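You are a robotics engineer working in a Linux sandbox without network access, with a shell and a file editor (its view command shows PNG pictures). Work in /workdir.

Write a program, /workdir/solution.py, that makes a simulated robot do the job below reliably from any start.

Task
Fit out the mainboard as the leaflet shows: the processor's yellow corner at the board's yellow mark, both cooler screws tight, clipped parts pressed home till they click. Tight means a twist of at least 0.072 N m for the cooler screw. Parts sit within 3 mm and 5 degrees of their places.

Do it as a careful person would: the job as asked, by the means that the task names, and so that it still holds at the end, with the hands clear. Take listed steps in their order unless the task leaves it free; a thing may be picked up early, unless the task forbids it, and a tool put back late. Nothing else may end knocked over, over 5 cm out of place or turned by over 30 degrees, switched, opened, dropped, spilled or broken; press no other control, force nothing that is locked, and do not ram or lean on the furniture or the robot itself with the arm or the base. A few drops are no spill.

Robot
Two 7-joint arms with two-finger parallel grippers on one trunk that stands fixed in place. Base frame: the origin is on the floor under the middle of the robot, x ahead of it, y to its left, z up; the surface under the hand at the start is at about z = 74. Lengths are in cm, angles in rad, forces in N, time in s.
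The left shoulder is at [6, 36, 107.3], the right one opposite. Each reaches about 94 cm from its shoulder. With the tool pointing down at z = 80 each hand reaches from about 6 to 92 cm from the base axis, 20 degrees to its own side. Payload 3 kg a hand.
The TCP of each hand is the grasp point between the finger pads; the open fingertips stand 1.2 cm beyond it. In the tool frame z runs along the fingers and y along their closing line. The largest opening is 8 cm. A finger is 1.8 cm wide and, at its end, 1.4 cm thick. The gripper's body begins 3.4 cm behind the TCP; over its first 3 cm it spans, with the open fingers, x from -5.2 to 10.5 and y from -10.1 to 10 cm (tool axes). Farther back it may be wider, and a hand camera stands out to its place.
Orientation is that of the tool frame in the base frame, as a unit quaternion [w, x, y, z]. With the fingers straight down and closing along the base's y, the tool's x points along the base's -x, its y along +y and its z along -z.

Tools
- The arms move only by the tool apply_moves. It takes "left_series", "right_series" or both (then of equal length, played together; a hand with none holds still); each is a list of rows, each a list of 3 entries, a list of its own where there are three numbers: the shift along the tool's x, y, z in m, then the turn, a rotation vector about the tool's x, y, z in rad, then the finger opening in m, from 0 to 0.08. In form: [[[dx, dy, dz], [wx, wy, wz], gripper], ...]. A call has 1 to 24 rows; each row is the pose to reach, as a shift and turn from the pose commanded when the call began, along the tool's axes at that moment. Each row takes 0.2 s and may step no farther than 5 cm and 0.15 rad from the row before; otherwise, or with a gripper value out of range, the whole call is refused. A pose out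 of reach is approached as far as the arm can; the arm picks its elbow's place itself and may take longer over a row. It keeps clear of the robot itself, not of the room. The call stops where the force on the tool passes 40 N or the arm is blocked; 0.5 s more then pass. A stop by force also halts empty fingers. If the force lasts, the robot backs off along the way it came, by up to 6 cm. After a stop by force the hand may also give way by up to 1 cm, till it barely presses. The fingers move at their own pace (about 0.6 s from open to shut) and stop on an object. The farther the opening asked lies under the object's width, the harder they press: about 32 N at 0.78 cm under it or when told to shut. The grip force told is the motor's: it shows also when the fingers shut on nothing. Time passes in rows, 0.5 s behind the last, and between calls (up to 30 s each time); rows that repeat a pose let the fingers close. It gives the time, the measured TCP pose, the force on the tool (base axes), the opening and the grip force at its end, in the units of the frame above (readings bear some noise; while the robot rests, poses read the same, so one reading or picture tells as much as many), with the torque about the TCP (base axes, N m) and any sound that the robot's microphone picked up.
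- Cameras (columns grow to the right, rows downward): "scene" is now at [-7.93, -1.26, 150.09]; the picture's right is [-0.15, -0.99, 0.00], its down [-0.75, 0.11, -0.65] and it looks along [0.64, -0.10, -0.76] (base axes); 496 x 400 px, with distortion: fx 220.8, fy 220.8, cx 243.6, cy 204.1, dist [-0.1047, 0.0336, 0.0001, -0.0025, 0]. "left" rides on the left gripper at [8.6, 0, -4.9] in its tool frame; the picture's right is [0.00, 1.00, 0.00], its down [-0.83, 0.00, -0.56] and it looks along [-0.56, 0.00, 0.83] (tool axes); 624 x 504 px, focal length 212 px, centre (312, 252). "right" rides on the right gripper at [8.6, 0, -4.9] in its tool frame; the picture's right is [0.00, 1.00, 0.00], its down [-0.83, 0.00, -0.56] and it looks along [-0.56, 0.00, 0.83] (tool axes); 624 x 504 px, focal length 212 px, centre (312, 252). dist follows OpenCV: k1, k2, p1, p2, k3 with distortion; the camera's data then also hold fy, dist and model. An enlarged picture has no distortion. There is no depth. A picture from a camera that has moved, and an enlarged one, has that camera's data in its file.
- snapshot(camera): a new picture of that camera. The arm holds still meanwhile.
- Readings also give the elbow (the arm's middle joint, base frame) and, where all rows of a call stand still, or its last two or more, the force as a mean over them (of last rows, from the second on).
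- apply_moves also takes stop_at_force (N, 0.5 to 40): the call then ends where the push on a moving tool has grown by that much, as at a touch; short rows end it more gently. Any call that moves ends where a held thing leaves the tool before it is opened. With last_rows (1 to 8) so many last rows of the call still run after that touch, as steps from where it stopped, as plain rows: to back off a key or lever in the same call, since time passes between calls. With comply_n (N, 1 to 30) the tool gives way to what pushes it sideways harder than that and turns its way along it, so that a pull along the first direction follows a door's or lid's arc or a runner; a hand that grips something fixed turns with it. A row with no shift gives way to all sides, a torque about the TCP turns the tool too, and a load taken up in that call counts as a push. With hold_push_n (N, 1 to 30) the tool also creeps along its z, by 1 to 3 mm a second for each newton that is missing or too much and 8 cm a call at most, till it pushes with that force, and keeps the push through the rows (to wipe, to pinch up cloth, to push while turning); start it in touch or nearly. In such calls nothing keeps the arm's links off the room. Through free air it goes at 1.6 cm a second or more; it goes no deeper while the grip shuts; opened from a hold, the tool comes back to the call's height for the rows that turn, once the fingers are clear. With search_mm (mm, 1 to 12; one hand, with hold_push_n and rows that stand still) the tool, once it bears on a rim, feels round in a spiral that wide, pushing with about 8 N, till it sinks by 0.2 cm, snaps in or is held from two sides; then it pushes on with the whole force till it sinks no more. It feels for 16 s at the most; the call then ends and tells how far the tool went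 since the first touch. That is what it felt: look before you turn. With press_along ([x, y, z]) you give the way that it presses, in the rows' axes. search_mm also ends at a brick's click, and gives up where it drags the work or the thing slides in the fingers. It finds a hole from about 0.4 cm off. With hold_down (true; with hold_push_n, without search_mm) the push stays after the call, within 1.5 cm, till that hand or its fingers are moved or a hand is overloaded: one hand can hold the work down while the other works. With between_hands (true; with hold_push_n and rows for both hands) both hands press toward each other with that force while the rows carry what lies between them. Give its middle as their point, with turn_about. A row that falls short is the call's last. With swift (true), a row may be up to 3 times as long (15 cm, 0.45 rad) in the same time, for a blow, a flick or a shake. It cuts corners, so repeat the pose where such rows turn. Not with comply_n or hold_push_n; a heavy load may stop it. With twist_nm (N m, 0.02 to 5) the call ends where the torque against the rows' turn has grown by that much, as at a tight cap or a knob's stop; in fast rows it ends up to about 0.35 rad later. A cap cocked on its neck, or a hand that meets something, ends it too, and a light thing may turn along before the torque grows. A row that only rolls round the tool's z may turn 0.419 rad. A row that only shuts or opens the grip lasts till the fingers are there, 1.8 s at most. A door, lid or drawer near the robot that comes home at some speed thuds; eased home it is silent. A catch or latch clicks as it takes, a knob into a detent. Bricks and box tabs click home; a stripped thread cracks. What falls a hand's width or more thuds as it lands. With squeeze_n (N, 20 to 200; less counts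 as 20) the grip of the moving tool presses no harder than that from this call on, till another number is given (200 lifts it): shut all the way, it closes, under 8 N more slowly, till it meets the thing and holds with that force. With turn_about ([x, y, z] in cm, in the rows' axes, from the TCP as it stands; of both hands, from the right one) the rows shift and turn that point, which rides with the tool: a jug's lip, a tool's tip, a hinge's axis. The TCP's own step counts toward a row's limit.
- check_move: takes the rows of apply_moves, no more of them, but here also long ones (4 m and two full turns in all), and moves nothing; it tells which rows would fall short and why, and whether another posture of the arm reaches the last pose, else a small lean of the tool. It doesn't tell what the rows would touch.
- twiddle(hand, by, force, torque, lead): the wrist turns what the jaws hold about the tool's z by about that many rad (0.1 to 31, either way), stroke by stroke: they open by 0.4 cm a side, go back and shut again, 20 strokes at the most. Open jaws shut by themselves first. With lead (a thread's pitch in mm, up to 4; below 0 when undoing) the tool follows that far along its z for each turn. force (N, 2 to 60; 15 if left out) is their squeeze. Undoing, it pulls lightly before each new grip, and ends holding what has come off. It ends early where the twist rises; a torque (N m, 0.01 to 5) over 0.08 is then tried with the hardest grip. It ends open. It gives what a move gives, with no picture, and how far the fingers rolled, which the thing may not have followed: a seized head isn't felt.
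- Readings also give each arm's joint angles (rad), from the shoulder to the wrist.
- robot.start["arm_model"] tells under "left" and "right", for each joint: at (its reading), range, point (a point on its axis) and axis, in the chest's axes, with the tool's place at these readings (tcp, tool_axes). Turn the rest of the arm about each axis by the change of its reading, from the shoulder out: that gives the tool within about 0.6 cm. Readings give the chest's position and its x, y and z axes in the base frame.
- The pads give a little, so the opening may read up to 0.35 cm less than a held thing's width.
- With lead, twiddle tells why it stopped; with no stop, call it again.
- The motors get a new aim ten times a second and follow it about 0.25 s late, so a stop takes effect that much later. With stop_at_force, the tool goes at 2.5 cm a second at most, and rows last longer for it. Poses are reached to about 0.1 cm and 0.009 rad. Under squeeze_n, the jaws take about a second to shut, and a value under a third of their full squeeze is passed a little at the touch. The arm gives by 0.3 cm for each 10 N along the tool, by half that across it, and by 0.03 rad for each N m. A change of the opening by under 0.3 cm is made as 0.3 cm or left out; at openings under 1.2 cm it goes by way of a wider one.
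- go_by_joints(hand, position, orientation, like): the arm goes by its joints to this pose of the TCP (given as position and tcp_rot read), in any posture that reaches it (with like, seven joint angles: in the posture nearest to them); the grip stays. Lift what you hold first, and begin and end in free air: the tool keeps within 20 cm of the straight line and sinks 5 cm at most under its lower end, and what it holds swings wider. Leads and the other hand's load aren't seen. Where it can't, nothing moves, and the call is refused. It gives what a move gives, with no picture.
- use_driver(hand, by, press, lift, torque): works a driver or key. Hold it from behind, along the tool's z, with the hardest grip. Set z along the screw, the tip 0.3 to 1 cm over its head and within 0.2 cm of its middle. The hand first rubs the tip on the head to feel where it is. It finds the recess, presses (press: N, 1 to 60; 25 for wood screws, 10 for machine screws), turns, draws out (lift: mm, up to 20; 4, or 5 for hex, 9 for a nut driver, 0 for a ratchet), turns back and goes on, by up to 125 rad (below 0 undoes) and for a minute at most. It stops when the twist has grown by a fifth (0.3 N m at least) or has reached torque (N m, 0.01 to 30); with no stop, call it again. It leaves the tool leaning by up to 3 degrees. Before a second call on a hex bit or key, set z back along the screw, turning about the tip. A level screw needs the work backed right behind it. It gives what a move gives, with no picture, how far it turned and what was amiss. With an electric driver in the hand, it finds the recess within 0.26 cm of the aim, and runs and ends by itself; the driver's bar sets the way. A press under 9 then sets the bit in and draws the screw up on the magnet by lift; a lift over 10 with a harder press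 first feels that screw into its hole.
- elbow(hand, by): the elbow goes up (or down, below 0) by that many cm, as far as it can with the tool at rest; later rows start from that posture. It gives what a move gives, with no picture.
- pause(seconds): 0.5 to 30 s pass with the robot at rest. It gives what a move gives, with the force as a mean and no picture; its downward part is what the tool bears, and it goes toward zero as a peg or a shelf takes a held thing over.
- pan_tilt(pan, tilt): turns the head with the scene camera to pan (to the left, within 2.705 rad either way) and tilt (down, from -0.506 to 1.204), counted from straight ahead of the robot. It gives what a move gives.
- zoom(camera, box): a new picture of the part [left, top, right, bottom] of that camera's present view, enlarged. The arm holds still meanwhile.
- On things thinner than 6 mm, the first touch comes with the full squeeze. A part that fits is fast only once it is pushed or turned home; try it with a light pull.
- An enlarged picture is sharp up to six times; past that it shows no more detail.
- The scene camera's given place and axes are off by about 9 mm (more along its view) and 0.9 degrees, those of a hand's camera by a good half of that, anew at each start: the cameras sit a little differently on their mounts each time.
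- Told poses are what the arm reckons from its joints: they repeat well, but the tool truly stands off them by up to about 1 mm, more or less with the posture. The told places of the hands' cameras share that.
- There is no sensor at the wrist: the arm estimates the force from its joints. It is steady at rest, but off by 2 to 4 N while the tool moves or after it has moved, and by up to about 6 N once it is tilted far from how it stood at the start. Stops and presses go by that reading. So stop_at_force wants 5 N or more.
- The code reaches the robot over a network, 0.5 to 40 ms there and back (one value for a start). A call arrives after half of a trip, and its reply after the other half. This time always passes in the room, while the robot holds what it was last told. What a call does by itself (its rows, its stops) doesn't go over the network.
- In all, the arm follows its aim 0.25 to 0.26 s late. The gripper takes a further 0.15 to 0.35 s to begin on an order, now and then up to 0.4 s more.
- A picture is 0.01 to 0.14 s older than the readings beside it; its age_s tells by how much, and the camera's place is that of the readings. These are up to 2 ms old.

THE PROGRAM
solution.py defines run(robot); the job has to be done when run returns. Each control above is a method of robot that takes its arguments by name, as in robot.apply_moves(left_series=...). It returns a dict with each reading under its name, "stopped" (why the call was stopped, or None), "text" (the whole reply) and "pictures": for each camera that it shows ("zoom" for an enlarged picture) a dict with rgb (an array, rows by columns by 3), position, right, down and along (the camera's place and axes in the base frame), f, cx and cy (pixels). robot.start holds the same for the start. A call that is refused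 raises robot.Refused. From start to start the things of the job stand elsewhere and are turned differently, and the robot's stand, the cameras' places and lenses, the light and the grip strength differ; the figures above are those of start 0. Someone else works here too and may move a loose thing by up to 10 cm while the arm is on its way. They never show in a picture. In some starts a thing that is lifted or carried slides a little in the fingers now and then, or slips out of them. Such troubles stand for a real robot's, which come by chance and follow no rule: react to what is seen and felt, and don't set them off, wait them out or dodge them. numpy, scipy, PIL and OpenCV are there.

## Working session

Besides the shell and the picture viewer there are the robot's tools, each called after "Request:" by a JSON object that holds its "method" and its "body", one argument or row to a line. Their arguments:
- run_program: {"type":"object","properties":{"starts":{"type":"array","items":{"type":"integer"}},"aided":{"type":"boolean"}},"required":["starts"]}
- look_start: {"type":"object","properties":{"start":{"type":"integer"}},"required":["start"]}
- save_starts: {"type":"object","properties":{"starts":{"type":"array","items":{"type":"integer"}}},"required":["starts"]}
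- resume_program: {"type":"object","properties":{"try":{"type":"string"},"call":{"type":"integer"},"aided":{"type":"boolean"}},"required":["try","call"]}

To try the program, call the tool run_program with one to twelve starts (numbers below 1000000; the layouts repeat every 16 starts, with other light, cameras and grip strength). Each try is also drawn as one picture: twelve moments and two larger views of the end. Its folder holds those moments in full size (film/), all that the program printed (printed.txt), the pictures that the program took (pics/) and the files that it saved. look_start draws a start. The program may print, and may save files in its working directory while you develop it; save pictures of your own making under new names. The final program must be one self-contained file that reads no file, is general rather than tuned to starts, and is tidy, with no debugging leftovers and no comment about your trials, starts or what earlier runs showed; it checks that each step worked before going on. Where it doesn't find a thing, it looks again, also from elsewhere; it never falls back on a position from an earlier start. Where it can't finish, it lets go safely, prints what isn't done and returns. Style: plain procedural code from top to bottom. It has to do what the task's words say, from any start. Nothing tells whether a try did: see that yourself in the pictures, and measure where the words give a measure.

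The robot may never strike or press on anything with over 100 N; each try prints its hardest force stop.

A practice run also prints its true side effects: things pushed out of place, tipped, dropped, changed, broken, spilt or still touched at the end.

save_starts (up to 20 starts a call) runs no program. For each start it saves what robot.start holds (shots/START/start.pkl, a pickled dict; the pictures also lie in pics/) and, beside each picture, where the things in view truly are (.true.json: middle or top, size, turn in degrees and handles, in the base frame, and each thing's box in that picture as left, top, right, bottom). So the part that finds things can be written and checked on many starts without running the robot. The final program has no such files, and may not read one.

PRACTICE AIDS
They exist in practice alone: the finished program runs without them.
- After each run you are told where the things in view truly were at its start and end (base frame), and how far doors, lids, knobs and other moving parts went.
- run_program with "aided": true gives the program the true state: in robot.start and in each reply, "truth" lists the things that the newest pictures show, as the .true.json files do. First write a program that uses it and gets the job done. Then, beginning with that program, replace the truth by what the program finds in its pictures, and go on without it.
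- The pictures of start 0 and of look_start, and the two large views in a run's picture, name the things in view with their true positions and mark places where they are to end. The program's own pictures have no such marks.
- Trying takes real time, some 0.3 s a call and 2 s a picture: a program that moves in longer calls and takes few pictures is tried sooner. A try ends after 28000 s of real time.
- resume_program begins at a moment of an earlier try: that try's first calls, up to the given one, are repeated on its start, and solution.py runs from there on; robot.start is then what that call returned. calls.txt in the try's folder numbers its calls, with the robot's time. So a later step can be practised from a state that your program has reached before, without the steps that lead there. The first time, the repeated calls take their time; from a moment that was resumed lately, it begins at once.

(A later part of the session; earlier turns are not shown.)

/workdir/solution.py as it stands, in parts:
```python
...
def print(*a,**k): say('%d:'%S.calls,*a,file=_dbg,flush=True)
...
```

```bash
cd /workdir && ls src dev && wc -l src/* && ls runs | tail -12
```

```text
dev:
ana.py
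ba.py
ba0.pkl
ba2.py
ba3.py
base.pkl
build.py
chk.py
col.py
d.sh
dots.txt
e1.py
e10.py
e11.py
e12.py
e13.py
e14.py
e15.py
e16.py
e17.py
e18.py
e19.py
e2.py
e20.py
e21.py
e22.py
e23.py
e3.py
e4.py
e5.py
e6.py
e7.py
e8.py
e9.py
ed.py
final_044.py
final_047.py
final_053.py
final_057.py
hooks.py
lib0.py
lint.py
m12.pkl
mb2.py
mboard.py
mcards.py
md.py
md2.py
meas.py
mh.py
mont.py
mparts.py
off.py
pv.py
s.sh
s1.py
sc.py
src_043
src_045
src_047
src_053
src_057
sv.py
t1.py
t10.py
t11.py
t2.py
t20.py
t21.py
t22.py
t23.py
t24.py
t3.py
t30.py
t31.py
t32.py
t33.py
t34.py
t35.py
t36.py
t37.py
t38.py
t39.py
t4.py
t5.py
t6.py
t7.py
t8.py
t8b.py
t9.py
truthtab.py
v.py

src:
a_base.py
b_models.py
c1_arm.py
c2_clear.py
c_move.py
d_see.py
e_look.py
f_find.py
f_locate.py
g_plan.py
h_hold.py
i_fit.py
j_screws.py
k_run.py
    92 src/a_base.py
   225 src/b_models.py
    69 src/c1_arm.py
    65 src/c2_clear.py
   258 src/c_move.py
   383 src/d_see.py
    68 src/e_look.py
   265 src/f_find.py
   248 src/f_locate.py
   402 src/g_plan.py
   260 src/h_hold.py
   313 src/i_fit.py
   108 src/j_screws.py
    52 src/k_run.py
  2808 total
058_start347
058_start348
058_start349
058_start350
059_start401
059_start402
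059_start404
059_start406
059_start408
059_start411
059_start412
059_start414
```

```bash
cd /workdir && grep -n "no place" -r src && ls runs/059_start412 && grep -n "holder" runs/059_start411/debug.txt | head; tail -60 runs/059_start412/debug.txt
```

```text
src/h_hold.py:202:        raise NoWay(f"there is no place for the {name}")
calls.txt
debug.txt
film
film.png
log.pkl
pics
printed.txt
solution.py
state_meeting_521.pkl
state_meeting_624.pkl
state_memory_1_146.pkl
state_memory_2_678.pkl
state_over_memory_1_129.pkl
state_over_memory_2_641.pkl
state_picked_memory_2_509.pkl
state_picked_memory_2_612.pkl
state_stock_58.pkl
state_trouble_168.pkl
state_trouble_262.pkl
state_trouble_344.pkl
state_trouble_526.pkl
state_trouble_678.pkl
95:152: holder 0.46 0.48 
177:314: TRUE moved card holder [71.6, -32.3, 77.3] -93.0 9 first [ 71.8 -32.2  75.4  -9.3   0. ]
178:314: holder 0.57 0.35 
597: pick memory 2 left [-1.04 -2.21 1.71 | 69.5 -68.9 -68.9] 4.22
599: unwind left [-0.64  0.38  0.45  2.23  0.36  0.51 -1.63] [-0.18  0.34  0.    2.21  0.63  0.58 -1.81] [-0.64  0.38  0.45  2.23  0.36  0.51 -1.63] [-0.01 -0.02 -0.01 | -0.0 0.1 -0.0]
603: hover memory 2 [-0.02 0.00 0.01 | -0.1 -0.0 0.0] 0.68 1.25
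606: reach in [0.01 0.08 0.00 | 0.2 -0.0 0.3]
609: shut 3.38 3.42 l f[0.5,1.1,1.0] tq[-0.08,0.24,0.09] w3.38 g34 | 
612: TRUE held memory 2 off(tool) [-0.01  0.01 -0.05] in tool [2.21 0.05 1.02] yaw 23.0 tilt 90 belief (61.77 41.17 77.86 y-43.2 t90.3)
612: in hand memory 2 [-0.02 0.02 -0.01 | 0.0 0.4 0.3] 0.79 3.38
612: seat costs inf
612: CHECKPOINT picked memory 2 612 1023.5 cpu 195 MB 411
612: handover (62.68 25.90 81.39 y-41.2 t62.1) [-0.00 2.49 3.36 | -18.8 18.8 88.6] 0.62
621: TRUE held memory 2 off(tool) [ 0.1  -0.01  0.01] in tool [2.29 0.06 1.05] yaw -41.0 tilt 62 belief (62.67 25.89 81.34 y-41.0 t62.3)
621: in hand memory 2 [0.00 -0.00 -0.01 | 0.1 -0.0 0.0] 0.71 3.38
624: TRUE held memory 2 off(tool) [ 0.1  -0.01  0.01] in tool [2.29 0.06 1.05] yaw -41.0 tilt 62 belief (62.67 25.90 81.34 y-41.0 t62.3)
624: taker sees [-0.07 0.03 -0.05 | 0.1 -0.0 -0.2] 0.72
624: CHECKPOINT meeting 624 1045.9 cpu 195 MB 411
627: reach in [0.01 -0.02 -0.02 | -0.0 -0.1 -0.2]
628: shut 0.62 0.62 r f[-0.2,-3.6,0.4] tq[0.28,0.0,-0.08] w0.62 g34 | 
633: TRUE held memory 2 off(tool) [-0.03  0.01  0.01] in tool [1.59 0.01 2.53] yaw -41.0 tilt 62 belief (62.73 25.88 81.38 y-40.6 t62.4)
633: in hand memory 2 [0.03 0.01 0.12 | 0.1 0.2 -0.1] 0.77 0.62
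633: seat costs 1.0
633: unwind left [-0.41  0.29  0.53  2.42  2.15  0.41  1.08] [0.12 0.25 0.   2.44 2.14 0.52 1.2 ] [-0.41  0.29  0.53  2.42  2.15  0.41  1.08] [-0.03 0.00 0.01 | 0.0 0.0 0.1]
635: unwind left [-0.44 -0.02  0.46  2.59  1.26  0.39  0.93] [ 0.01 -0.02  0.    2.59  1.25  0.38  0.94] [-0.44 -0.02  0.46  2.59  1.26  0.38  0.93] [0.01 -0.02 -0.03 | -0.1 0.1 -0.0]
641: TRUE held memory 2 off(tool) [-0.11 -0.07 -0.12] in tool [ 1.54 -0.07  2.52] yaw -94.0 tilt 0 belief (62.46 -24.12 77.98 y-93.7 t0.2)
641: dots ('[0.02 -0.00 -0.00 | -0.0 0.0 0.0]', 41)
641: CHECKPOINT over memory 2 641 1070.5 cpu 196 MB 411
642: TRUE held memory 2 off(tool) [-0.11 -0.07 -0.12] in tool [ 1.54 -0.07  2.52] yaw -94.0 tilt 0 belief (62.46 -24.12 77.98 y-93.7 t0.2)
642: in hand memory 2 [-0.01 0.00 -0.00 | -0.0 0.3 -0.0] 0.73 0.62
644: over [0.02 0.01 0.91 | -0.1 0.1 0.1]
645: lowered [-0.01 -0.03 0.10 | -0.3 0.1 0.1]
646: push (64.98 -24.31 79.36 y176.0 t156.0) r f[-3.9,-1.5,8.4] tq[0.16,0.31,0.08] w0.62 g33 | 
647: push (65.02 -24.33 79.30 y176.1 t156.2) r f[-3.0,-2.4,11.9] tq[0.2,0.28,0.06] w0.62 g34 | 
648: push (65.02 -24.33 79.30 y176.1 t156.4) r f[-4.3,-2.9,17.6] tq[0.19,0.23,0.04] w0.62 g34 | 
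649: push (65.01 -24.34 79.29 y176.2 t156.6) r f[-3.9,-1.7,23.5] tq[0.25,0.2,0.06] w0.62 g34 | 
650: push (65.01 -24.34 79.29 y176.2 t156.8) r f[-4.5,-1.7,30.5] tq[0.23,0.13,0.06] w0.62 g34 | 
651: push (65.01 -24.34 79.28 y176.2 t156.9) r f[-5.7,-2.1,32.7] tq[0.23,0.1,0.06] w0.62 g34 | 
653: eased r f[3.6,-0.4,3.1] tq[0.14,-0.15,0.12] w0.62 g34 | 
656: TRUE held memory 2 off(tool) [-0.05 -0.04 -0.14] in tool [ 1.6  -0.04  2.49] yaw -94.0 tilt 1 belief (62.20 -24.15 77.14 y-93.8 t0.1)
656: dots ('[-0.05 0.02 -0.01 | 0.0 -0.0 -0.1]', 39)
657: TRUE held memory 2 off(tool) [-0.05 -0.04 -0.14] in tool [ 1.6  -0.04  2.49] yaw -94.0 tilt 1 belief (62.20 -24.15 77.14 y-93.8 t0.1)
657: in hand memory 2 [0.02 0.00 0.00 | -0.0 0.7 -0.0] 0.67 0.62
665: over [-0.06 0.00 0.88 | -0.2 -0.2 -0.2]
666:     apply_moves r f[-0.5,-2.4,1.5] tq[0.13,-0.01,-0.01] w0.62 g34 | stopped in row 7 (right hand): FORCE
666: lowered [0.03 -0.03 0.07 | -0.2 -0.2 -0.2]
667: searched [0.16 -0.09 -0.04 | -0.2 -0.2 -0.2] r f[-4.0,4.1,3.3] tq[0.33,-0.23,0.03] w0.62 g34 | the right tool went since the first touch: [-0.09, -0.11, -0.09]
668: push (64.91 -24.45 79.22 y175.6 t157.1) r f[-4.4,3.5,9.5] tq[0.3,-0.21,0.05] w0.62 g34 | 
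669: push (64.91 -24.45 79.22 y175.6 t157.1) r f[-4.8,3.0,15.9] tq[0.3,-0.15,0.06] w0.62 g34 | 
670: push (64.90 -24.45 79.21 y175.6 t157.2) r f[-7.1,2.6,20.8] tq[0.28,-0.14,0.07] w0.62 g34 | 
671: push (64.90 -24.44 79.21 y175.8 t157.3) r f[-7.4,0.8,26.7] tq[0.22,-0.13,0.07] w0.62 g34 | 
672: push (64.90 -24.45 79.20 y175.8 t157.5) r f[-7.4,1.9,32.1] tq[0.25,-0.19,0.07] w0.62 g34 | 
674: eased r f[2.8,3.0,-1.0] tq[0.24,-0.36,0.08] w0.62 g34 | 
677: TRUE held memory 2 off(tool) [-0.02 -0.06 -0.24] in tool [ 1.69 -0.06  2.37] yaw -94.0 tilt 1 belief (62.09 -24.34 77.13 y-94.1 t0.5)
677: dots ('[0.06 -0.06 0.02 | 0.0 0.0 -0.3]', 38)
678: TRUE held memory 2 off(tool) [-0.02 -0.06 -0.24] in tool [ 1.69 -0.06  2.37] yaw -94.0 tilt 1 belief (62.09 -24.34 77.13 y-94.1 t0.5)
678: in hand memory 2 [-0.31 -0.02 -1.10 | 0.0 -3.5 0.1] 0.8 0.62
678: seat costs inf
678: Trying again: the memory 2 has turned in the fingers
678: TROUBLE the memory 2 has turned in the fingers
678: CHECKPOINT trouble 678 1115.5 cpu 197 MB 411
678: CHECKPOINT memory 2 678 1115.5 cpu 197 MB 411
680:     apply_moves r f[-0.2,-1.2,-1.9] tq[0.11,-0.04,0.01] w0.62 g33 | stopped in row 8 (right hand): FORCE
```

```bash
cd /workdir && cp dev/final_057.py solution.py && python3 -c "import ast;ast.parse(open('solution.py').read());print('ok')" && wc -l solution.py && nproc && diff -r dev/src_057 src
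```

```text
ok
2681 solution.py
2
diff -r dev/src_057/f_locate.py src/f_locate.py
50a51,66
> def right_way_round(name, views, pose):
>     """The pose of a memory stick by its orange corner; its outline is alike either way round and either way up."""
>     flips = [shift(), shift(z=3.5) @ turn("y", 180)][:1 + (name in S.tried)]
>     ways = np.array([pose @ turn("z", yaw) @ flip for flip in flips for yaw in (0, 180)])
>     scores = likeness(name, views, ways, 0.05)
>     for view in views:
>         image = cv2.GaussianBlur(view.rgb.astype(np.float32), (0, 0), 2) * S.balance[view.hand]
>         for k, way in enumerate(ways):
>             facing = unit(apply(inverse(way), camera(view)[:3, 3]))[0]
>             corner = apply(way, [(0.35 * np.sign(facing), y, z) for y in (5, 5.5, 6) for z in (2.3, 2.6, 2.9)])
>             red, green, _ = image[cells(image, project(view, corner))].T
>             scores[k] += 2 * abs(facing) * np.mean((red - green) / (red + green + 10))
>     print("ways", scores)  #dbg
>     return ways[scores.argmax()]
> 
> 
87a104,107
>         if name.startswith("memory"):
>             fitted, found = found, right_way_round(name, views, found)
>             if found[:3, 2] @ fitted[:3, 2] < 0:
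>                 found, match = fit(name, views, found, 0.2, freedom)
89,91c109
<             ends = np.array([found, found @ turn("z", 180)][:1 + name.startswith("memory")])  # told by its orange end
<             scores = likeness(name, views, ends, 0.05)
<             found, match = ends[scores.argmax()], min(match, scores.max() + 0.05 * (name in CARDS))
---
>             match = min(match, likeness(name, views, found[None], 0.05)[0] + 0.05 * (name in CARDS))
diff -r dev/src_057/g_plan.py src/g_plan.py
115c115
<         step = min(model.radius / 3, 1.1)
---
>         step, breadth = min(model.radius / 3, 1.1), np.ptp(points[np.abs(points[:, 0]) < 0.9, 1])
124c124,125
<                         cost += 0.6 / (top - tips) + (0 if askew else 0.2 / max(bite(points, pose), 0.15) ** 2)
---
>                         cost += 0.6 / (top - tips)
>                         cost += 0.7 * breadth if askew else 0.2 / max(bite(points, pose), 0.15) ** 2
257c258,260
<         shut = hand_gaps(poses[fine] @ holds.reach[fine], holds.span[fine], obstacles(name), -np.inf)
---
>         narrowest = np.where(holds.least == 0, np.minimum(holds.span, 2 * model_of(name).half.min()), holds.span)
>         shut = np.min([hand_gaps(poses[fine] @ holds.reach[fine], spans[fine], obstacles(name), -np.inf)
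>                        for spans in np.unique(np.linspace(narrowest, holds.span, 3), axis=0)], 0)
diff -r dev/src_057/h_hold.py src/h_hold.py
75a76,86
> def squared(name, grip, span):
>     """The grip on a thing that was caught askew: turned square to the pads, if that suits the span better."""
>     model, options = model_of(name), []
>     for axis in [np.eye(3)[1], *(grip[:3, :3] * np.where(grip[1, :3] < 0, -1, 1)).T]:
>         angle = np.arccos(min(axis[1], 1))
>         turned = shift(z=0.6) @ spin(angle * unit(np.cross(axis, [0, 1, 0]))) @ shift(z=-0.6) @ grip
>         ends = pinched(np.vstack([model.face, model.edge]), inverse(turned), 0)
>         options.append((abs(np.ptp(ends) - span - 0.1) + 0.3 * angle, shift(y=-ends.mean()) @ turned))
>     return min(options, key=lambda option: option[0])[1]
> 
> 
85a97,98
>     if hold.least == 0:
>         S.held[hand] = name, squared(name, S.held[hand][1], width(hand))
88a102,117
> def lift(hand, rise):
>     """Raises the held thing. Tells whether it has come free, and without the card holder if it had fallen on that."""
>     place, again = tool(hand)[:3, 3], len(S.tried.get(S.held[hand][0], [])) > 1
>     watched = again and gaps([tool(hand)], carried(hand), boxes_of("holder"), -np.inf)[0] < 0.7
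>     views = [photograph(hand, place, 8)] if watched else []
>     if move(hand, raised(tool(hand), rise), 0.7)["stopped"]:
>         return False
>     if not watched:
>         return True
>     views.append(photograph(hand, place, 8))
>     pose = fit("holder", views[:1], S.things["holder"], 0.6)[0]
>     before, after = (likeness("holder", [view], pose[None], 0.3)[0] for view in views)
>     print("holder", round(before, 2), round(after, 2), keep("h0", views[0], pose=pose) and keep("h1", views[1], pose=pose) and "")  #dbg
>     return after > 0.6 * before - 0.03
> 
> 
110c139,143
<     if move(hand, raised(tool(hand), rise), 0.7)["stopped"]:
---
>     if not lift(hand, rise):
>         move(hand, goal, 0.5, stop_at_force=6)
>         S.held[hand], S.doubt = None, True
>         set_fingers(hand, hold.opening)
>         move(hand, goal @ shift(z=-back), 1)
diff -r dev/src_057/i_fit.py src/i_fit.py
232a233,252
> def toppling(hand):
>     """The postures in which to set a freed part down: as it is held, but a card on edge so that it falls flat."""
>     name, along = S.held[hand][0], np.cross([0, 0, 1], tool(hand)[:3, 1])
>     leans = (-0.3, 0.3) if name in CARDS and width(hand) < 1 else (0,)
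>     return [resting(name, spin(lean * along) @ held_pose(hand)) for lean in leans]
> 
> 
> def swap_sticks():
>     """If the first memory stick has fallen against the second, that one goes first. Tells whether it does."""
>     first, second = CARDS[:2]
>     if first not in S.tried or second in S.tried or second not in S.things \
>             or gaps([S.things[first]], model_of(first).boxes, boxes_of(second), -np.inf)[0] > 2 \
>             or not picks_of(second, makeshift_holds(second)):
>         return False
>     S.things[first], S.things[second] = S.things[second], S.things[first]
>     S.tried[second] = S.tried.pop(first)
>     print("swapped")  #dbg
>     return True
> 
> 
243a264,265
>             if name == "memory 1" and swap_sticks():
>                 continue
255c277
<                 put_down(plan.hand, free_spots(name, [resting(name, held_pose(plan.hand))]))
---
>                 put_down(plan.hand, free_spots(name, toppling(plan.hand)))
```

```bash
cd /workdir && cat src/h_hold.py && cat src/k_run.py && ls -la --time-style=full-iso runs/059_start412/debug.txt runs/059_start401/debug.txt runs/058_start350/printed.txt runs/058_start342/printed.txt runs/057_start336/printed.txt
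```

```text
# ---------------------------------------------------------------- holding

IN_PADS = np.array([1, 0, 1, 0, 1, 0])  # how a thing can slide between the fingers, in the tool's axes


def held_pose(hand):
    return tool(hand) @ S.held[hand][1]


def goal_for(hand, pose):
    """The tool's pose that puts the held thing at this pose."""
    return pose @ inverse(S.held[hand][1])


def held_fit(name, view, before):
    """Fits a held thing to a picture: where it was, where it may have sagged to, else wherever it fits."""
    pivot, spread = view.tool @ shift(z=0.6), np.array([0.1, 0.1, 0.1, 0.02, 0.03, 0.02])
    best = refine(name, [view], before, before, spread, pivot)
    sag = unit(-view.tool[2, :3] * IN_PADS[:3])
    reach = 0.2 * model_of(name).radius + 0.2
    near = [shift(*depth * sag) for depth in (0.13, 0.26, 0.4)]
    far = [nudge(slide) for slide in S.random.uniform(-1, 1, (120, 6)) * [0.6 * reach, 0, reach, 0, 0.12, 0]]
    lever = apply(inverse(pivot) @ before, model_of(name).middle)
    drooped = [turn("y", pitch) for pitch in range(-90, 91, 6)
               if name in CARDS and apply(pivot @ turn("y", pitch), lever)[2] < apply(pivot, lever)[2]]
    for good, slides, gain, looser in ((0.93, near, 0.04, 1), (0.66, far + drooped, 0.17, 2)):
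        if best[1] < good:
            starts = pivot @ np.array(slides) @ inverse(pivot) @ before
            fits = [refine(name, [view], start, start, spread * looser, pivot, reach=0.15 * looser) for start in starts]
            best = max([best] + [found for found in fits if found[1] > best[1] + gain], key=lambda found: found[1])
    return best


def in_hand(hand):
    """Measures how the held thing sits in the fingers. Gives the angle by which it has turned in them."""
    name, grip = S.held[hand]
    model = model_of(name)
    view = photograph(hand, apply(held_pose(hand), model.middle), 1.1 * model.radius + 0.3)
    check_holds()
    pose, match = held_fit(name, view, view.tool @ grip)
    keep("held", view, pose=pose, name=name)  #dbg
    print("in hand", name, six(inverse(view.tool) @ pose @ inverse(grip)), round(match, 2), width(hand))  #dbg
    if match > 0.7 * clear_match(name):
        S.held[hand] = name, inverse(view.tool) @ pose
    return apart(grip, S.held[hand][1])[1]


def stand_off(name, grasp, pose=None, opening=0.0):
    """How far the hand has to back off from this grasp for its fingertips to be clear of the thing.

    Given the thing's pose, the fingers, at this opening, are to be clear of the things round it as well.
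    """
    backs = np.arange(1, 9, 0.25)
    poses = np.array([grasp @ shift(z=-back) for back in backs])
    clear = gaps(poses, hand_boxes(0), model_of(name).boxes, -np.inf) > 0.6
    if pose is not None:
        clear &= gaps(pose @ poses @ shift(z=0.3), hand_boxes(opening), obstacles(name)) > 0.15
    return backs[clear.argmax()] if clear.any() else backs[-1]


def reach_in(hand, goal, back, force):
    """Moves the open fingers round a thing from back cm away; draws back if they meet something."""
    settle(hand, goal @ shift(z=0.3 - back), 0.07)
    for _ in range(2):
        if not move(hand, goal, 0.4, stop_at_force=force)["stopped"]:
            break
    print("reach in", six(inverse(goal) @ tool(hand)))  #dbg
    if apart(tool(hand), goal)[0] > 0.25:
        move(hand, goal @ shift(z=-back), 1)
        raise Trouble("the fingers met something")
    settle(hand, goal, 0.06)


def squared(name, grip, span):
    """The grip on a thing that was caught askew: turned square to the pads, if that suits the span better."""
    model, options = model_of(name), []
    for axis in [np.eye(3)[1], *(grip[:3, :3] * np.where(grip[1, :3] < 0, -1, 1)).T]:
        angle = np.arccos(min(axis[1], 1))
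        turned = shift(z=0.6) @ spin(angle * unit(np.cross(axis, [0, 1, 0]))) @ shift(z=-0.6) @ grip
        ends = pinched(np.vstack([model.face, model.edge]), inverse(turned), 0)
        options.append((abs(np.ptp(ends) - span - 0.1) + 0.3 * angle, shift(y=-ends.mean()) @ turned))
    return min(options, key=lambda option: option[0])[1]


def grip_shut(hand, name, pose, hold, askew=0.0):
    """Shuts the fingers on a thing; tells whether they hold it. Caught askew, it may seem that much wider."""
    set_fingers(hand, 0)
    if S.reading[hand + "_gripper_force"] < 10:
        stay(hand, 4)
    print("shut", width(hand), hold.span, brief(S.reading, {hand + "_series": 0}))  #dbg
    if not max(hold.least, 0.15) < width(hand) < hold.span + 0.16 + askew:
        set_fingers(hand, hold.opening)
        return False
    S.held[hand] = name, nudge(IN_PADS * six_of(inverse(tool(hand)) @ pose @ hold.reach)) @ inverse(hold.grasp)
    if hold.least == 0:
        S.held[hand] = name, squared(name, S.held[hand][1], width(hand))
    return True


def lift(hand, rise):
    """Raises the held thing. Tells whether it has come free, and without the card holder if it had fallen on that."""
    place, again = tool(hand)[:3, 3], len(S.tried.get(S.held[hand][0], [])) > 1
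    watched = again and gaps([tool(hand)], carried(hand), boxes_of("holder"), -np.inf)[0] < 0.7
    views = [photograph(hand, place, 8)] if watched else []
    if move(hand, raised(tool(hand), rise), 0.7)["stopped"]:
        return False
    if not watched:
        return True
    views.append(photograph(hand, place, 8))
    pose = fit("holder", views[:1], S.things["holder"], 0.6)[0]
    before, after = (likeness("holder", [view], pose[None], 0.3)[0] for view in views)
    print("holder", round(before, 2), round(after, 2), keep("h0", views[0], pose=pose) and keep("h1", views[1], pose=pose) and "")  #dbg
    return after > 0.6 * before - 0.03


def pick(name, plan, rise=3.5):
    """Takes a thing up."""
    hand, hold, model = plan.hand, plan.hold, model_of(name)
    print("pick", name, hand, six(hold.reach @ DOWN), float(hold.opening))  #dbg
    pose, back = plan.pose, stand_off(name, hold.reach, plan.pose, hold.opening)
    set_fingers(hand, hold.opening)
    travel(hand, pose @ hold.reach @ shift(z=-back))
    view = photograph(hand, middle_of(name), 1.2 * model.radius + 0.3)
    if in_sight(name, view, pose):
        freedom = LEVEL * [1, 1, 1, 1, 1, name not in SCREWS or abs(pose[2, 2]) < 0.9]
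        pose, match = fit(name, [view], pose, min(0.15, 0.1 * model.radius), freedom)
        keep(name, view, pose=pose)  #dbg
        print("hover", name, six(inverse(plan.pose) @ pose), round(match, 2), back)  #dbg
        if match < 0.75 * clear_match(name) or apart(pose @ hold.reach, plan.pose @ hold.reach)[0] > 0.6:
            raise Trouble(f"the {name} is no longer where it was")
    S.things[name] = S.origin = pose
    goal = pose @ hold.reach
    reach_in(hand, goal, back, 8)
    if not grip_shut(hand, name, pose, hold, 0.06 * hold.span if hold.square else 0.35):
        move(hand, goal @ shift(z=-back), 1)
        raise Trouble(f"the fingers did not get hold of the {name}")
    if not lift(hand, rise):
        move(hand, goal, 0.5, stop_at_force=6)
        S.held[hand], S.doubt = None, True
        set_fingers(hand, hold.opening)
        move(hand, goal @ shift(z=-back), 1)
        raise Trouble(f"the {name} does not come free")


def touch(plan):
    """Sets the shut fingers on top of a thing."""
    set_fingers(plan.hand, 0)
    travel(plan.hand, raised(plan.touch, 1.5))
    settle(plan.hand, raised(plan.touch, 1.1), 0.08)
    S.idle, S.sounds = np.array(S.reading[plan.hand + "_force"]), ""
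    move(plan.hand, raised(plan.touch, -0.8), 0.3, stop_at_force=6)


def wipe(plan):
    """Moves the shut fingers by the plan's step while they bear on a thing. Gives the way that they went."""
    touch(plan)
    down = S.aim[plan.hand][:3, :3].T @ [0, 0, -1]
    move(plan.hand, plan.step @ S.aim[plan.hand], 0.4, hold_push_n=8, press_along=down.tolist())
    print("dragged", six(inverse(plan.step @ plan.touch) @ tool(plan.hand)), brief(S.reading, {plan.hand + "_series": 0}))  #dbg
    way = (tool(plan.hand) - plan.touch)[:3, 3]
    move(plan.hand, raised(tool(plan.hand), 3), 0.7)
    return way


def drag(name, plan):
    """Slides a flat thing over the table with the shut fingers on top of it."""
    middle = middle_of(name) + wipe(plan)
    put(name, shift(*middle[:2]) @ resting(name, S.things[name]))


def release(hand, others):
    """Opens the fingers as far as the others leave room, and draws them back."""
    name, grip = S.held[hand]
    S.things[name], S.held[hand] = held_pose(hand), None
    widest = np.clip(np.ptp(pinched(model_of(name).edge, inverse(grip), 0.25)), width(hand), width(hand) + 0.6)
    openings = widest + np.array([0.45, 0.65, 0.9, 1.2, 1.6])
    room = hand_gaps(np.tile(raised(tool(hand), -0.2), (5, 1, 1)), openings, others, -np.inf)
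    set_fingers(hand, openings[room > 0.15].max(initial=openings[0]))
    move(hand, tool(hand) @ shift(z=-stand_off(name, inverse(grip))), 0.7)


def strain_at(hand, places, wider):
    """The strain of having the held thing at each of the places, with room to open the fingers wider.

    If there is no other way, the fingers may brush against things.
    """
    poses = goal_for(hand, np.reshape(places, (-1, 4, 4)))
    for slack in (0, 0.15, 0.3):
        costs = strain(hand, poses, np.full(len(poses), width(hand) + wider), obstacles(), slack=slack)
        if np.isfinite(costs).any():
            break
    return costs


def put_down(hand, places):
    """Sets the held thing down at the handiest of the places."""
    name = S.held[hand][0]
    costs = strain_at(hand, places, 0.6) + [apart(place, held_pose(hand))[0] / 100 for place in places]
    if not np.isfinite(costs).any():
        raise NoWay(f"there is no place for the {name}")
    place = places[costs.argmin()]
    print("put down", name, show(place))  #dbg
    travel(hand, goal_for(hand, raised(place, 3)))
    if in_hand(hand) > 8:
        travel(hand, goal_for(hand, raised(place, 3)))
    settle(hand, goal_for(hand, raised(place, 2.6)), 0.08)
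    move(hand, goal_for(hand, raised(place, -0.15)), 0.3, stop_at_force=6)
    release(hand, obstacles())
    S.things[name] = place


def meet(giver):
    """Brings the held part and the other hand together. Gives the hold that this hand is to take."""
    (name, grip), taker = S.held[giver], other_hand(giver)
    park(taker)
    for hold, place in handovers(name, giver, inverse(grip), width(giver), taking_costs(name, taker), slack=0.15):
        goal, ready = goal_for(giver, place), place @ hold.grasp @ shift(z=-stand_off(name, hold.grasp) - 4)
        if route(giver, S.aim[giver], goal, all_but(giver)) \
                and route(taker, S.aim[taker], ready, joined(obstacles(), placed(carried(giver), goal))):
            print("handover", show(place), six(hold.grasp @ DOWN), hold.span)  #dbg
            set_fingers(taker, hold.opening)
            travel(giver, goal)
            travel(taker, ready, alone=False)
            return hold
    raise NoWay(f"the {name} cannot be passed to the other hand")


def seen_by_taker(giver, grasp):
    """The pose of the part in the one hand as the other hand's camera sees it."""
    name, before = S.held[giver][0], held_pose(giver)
    model = model_of(name)
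    view = photograph(other_hand(giver), apply(before, model.middle), 1.1 * model.radius + 0.4)
    sight = np.linalg.qr((before[:3, 3] - camera(view)[:3, 3])[:, None], "complete")[0]
    pivot = shift(*(before @ grasp)[:3, 3])
    pivot[:3, :3] = sight * np.linalg.det(sight)
    pose, match = refine(name, [view], before, before, np.array([0.05, 0.2, 0.2, 0.015, 0.015, 0.015]), pivot,
                         placed(hand_boxes(width(giver)), tool(giver)), 0.25)
    keep("taker", view, pose=pose, name=name)  #dbg
    print("taker sees", six(inverse(before @ grasp) @ pose @ grasp), round(match, 2))  #dbg
    return pose if match > 0.7 * clear_match(name) else before


def hand_over(giver):
    """Passes the held part to the other hand, in a hold with which that one can seat it."""
    name, taker, hold = S.held[giver][0], other_hand(giver), meet(giver)
    back = stand_off(name, hold.grasp) + 0.4
    if in_hand(giver) > 8:
        raise Trouble(f"the {name} has turned in the fingers")
    move(taker, held_pose(giver) @ hold.grasp @ shift(z=-back), 1.5, stop_at_force=8)
    pose = seen_by_taker(giver, hold.grasp)
    checkpoint("meeting")  #dbg
    reach_in(taker, pose @ hold.grasp, back, 6)
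    if not grip_shut(taker, name, pose, hold, 0.1 * hold.span):
        move(taker, pose @ hold.grasp @ shift(z=-back - 4), 1)
        raise Trouble(f"the other hand did not get hold of the {name}")
    release(giver, placed(hand_boxes(width(taker)), tool(taker)))
    move(giver, tool(giver) @ shift(z=-5), 2)
    in_hand(taker)


# ---------------------------------------------------------------- the job

def get_ready():
    """Finds all things, with new attempts if that fails."""
    for _ in range(3):
        try:
            return prepare()
        except Trouble as trouble:
            print("Looking again:", trouble)
            trouble_seen(trouble)  #dbg
    raise Trouble("the things could not be found")


def clear_hands():
    """Sets down whatever is still held, and takes the hands away from the work."""
    for hand in HANDS:
        for step in (let_go, set_down_here):
            try:
                if S.held[hand]:
                    step(hand)
            except Trouble as trouble:
                print("While letting go:", trouble)
    for hand in HANDS:
        try:
            park(hand)
        except Trouble as trouble:
            print("While drawing back:", trouble)


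def run(robot):
    start_up(robot)
    try:
        get_ready()
        for name in 2 * list(PARTS):  # the second round is for a part that has come loose again
            if name == "cooler" and name not in S.seats:
                level_frame()
            install(name)
            checkpoint(name)  #dbg
            if name == SCREWS[-1]:
                tighten_screws()
                checkpoint("tight")  #dbg
    except Trouble as trouble:
        print("Giving up:", trouble)
        say("Giving up:", trouble)  #dbg
    clear_hands()
    undone = [f"{name} not fitted" for name in PARTS if name not in S.seats]
    undone += [f"{name} not tight" for name in SCREWS if name not in S.tight]
    undone += ["driver not in its stand"] * (not driver_stands())
    print("Not done: " + ", ".join(undone) if undone else "All parts are fitted and both screws are tight.")
    say(S.calls, undone or "ALL DONE")  #dbg
-rw-r--r-- 1 agent agent    48 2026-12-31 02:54:12.886067298 +0000 runs/057_start336/printed.txt
-rw-r--r-- 1 agent agent    48 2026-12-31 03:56:18.454203465 +0000 runs/058_start342/printed.txt
-rw-r--r-- 1 agent agent  1194 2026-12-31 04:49:15.514319584 +0000 runs/058_start350/printed.txt
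-rw-r--r-- 1 agent agent  9515 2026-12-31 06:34:08.622549592 +0000 runs/059_start401/debug.txt
-rw-r--r-- 1 agent agent 30248 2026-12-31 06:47:56.014579832 +0000 runs/059_start412/debug.txt
```

```bash
cd /workdir
md5sum solution.py runs/057_start*/solution.py runs/058_start*/solution.py | awk '{print $1}' | sort | uniq -c
echo "leftovers:"; grep -nE "#dbg|truth|pickle|open\(|imread|np\.load|checkpoint|keep\(|say\(" solution.py
grep -nE "^(import|from) " solution.py
for d in runs/057_start* runs/058_start*; do echo "$d: $(tail -1 $d/printed.txt | cut -c1-200)"; done
echo; cat runs/058_start350/printed.txt
```

```text
     17 5dde77616c8860c532495aab6c1066d6
leftovers:
6:from itertools import chain
7:from types import SimpleNamespace
9:import cv2
10:import numpy as np
11:from scipy.optimize import least_squares
12:from scipy.spatial import cKDTree
13:from scipy.spatial.transform import Rotation
runs/057_start336: All parts are fitted and both screws are tight.
runs/057_start337: All parts are fitted and both screws are tight.
runs/057_start338: All parts are fitted and both screws are tight.
runs/057_start339: All parts are fitted and both screws are tight.
runs/057_start340: All parts are fitted and both screws are tight.
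runs/057_start341: All parts are fitted and both screws are tight.
runs/057_start345: All parts are fitted and both screws are tight.
runs/057_start361: All parts are fitted and both screws are tight.
runs/058_start342: All parts are fitted and both screws are tight.
runs/058_start343: All parts are fitted and both screws are tight.
runs/058_start344: All parts are fitted and both screws are tight.
runs/058_start346: All parts are fitted and both screws are tight.
runs/058_start347: All parts are fitted and both screws are tight.
runs/058_start348: All parts are fitted and both screws are tight.
runs/058_start349: All parts are fitted and both screws are tight.
runs/058_start350: Not done: memory 2 not fitted, network card not fitted, video card not fitted

Trying again: the memory 1 has slipped out of the fingers
Trying again: the memory 1 has slipped out of the fingers
Trying again: the memory 1 is not to be seen
Trying again: the memory 1 is not to be seen
Trying again: the memory 1 is not to be seen
Trying again: the fingers did not get hold of the memory 1
Trying again: the left hand is held up
Trying again: the memory 2 has slipped out of the fingers
Trying again: the memory 2 is not to be seen
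Trying again: the memory 2 is not to be seen
Trying again: the memory 2 is not to be seen
Trying again: the memory 2 is not to be seen
Trying again: the fingers met something
Trying again: the fingers met something
Trying again: the memory 2 is not to be seen
Trying again: the memory 2 is not to be seen
Trying again: the memory 2 is not to be seen
Trying again: the memory 2 is not to be seen
Trying again: the memory 2 is not to be seen
Trying again: the memory 2 is not to be seen
Trying again: the memory 2 is not to be seen
Trying again: the memory 2 is not to be seen
Trying again: the memory 2 is not to be seen
Giving up: the memory 2 could not be fitted
Not done: memory 2 not fitted, network card not fitted, video card not fitted
```

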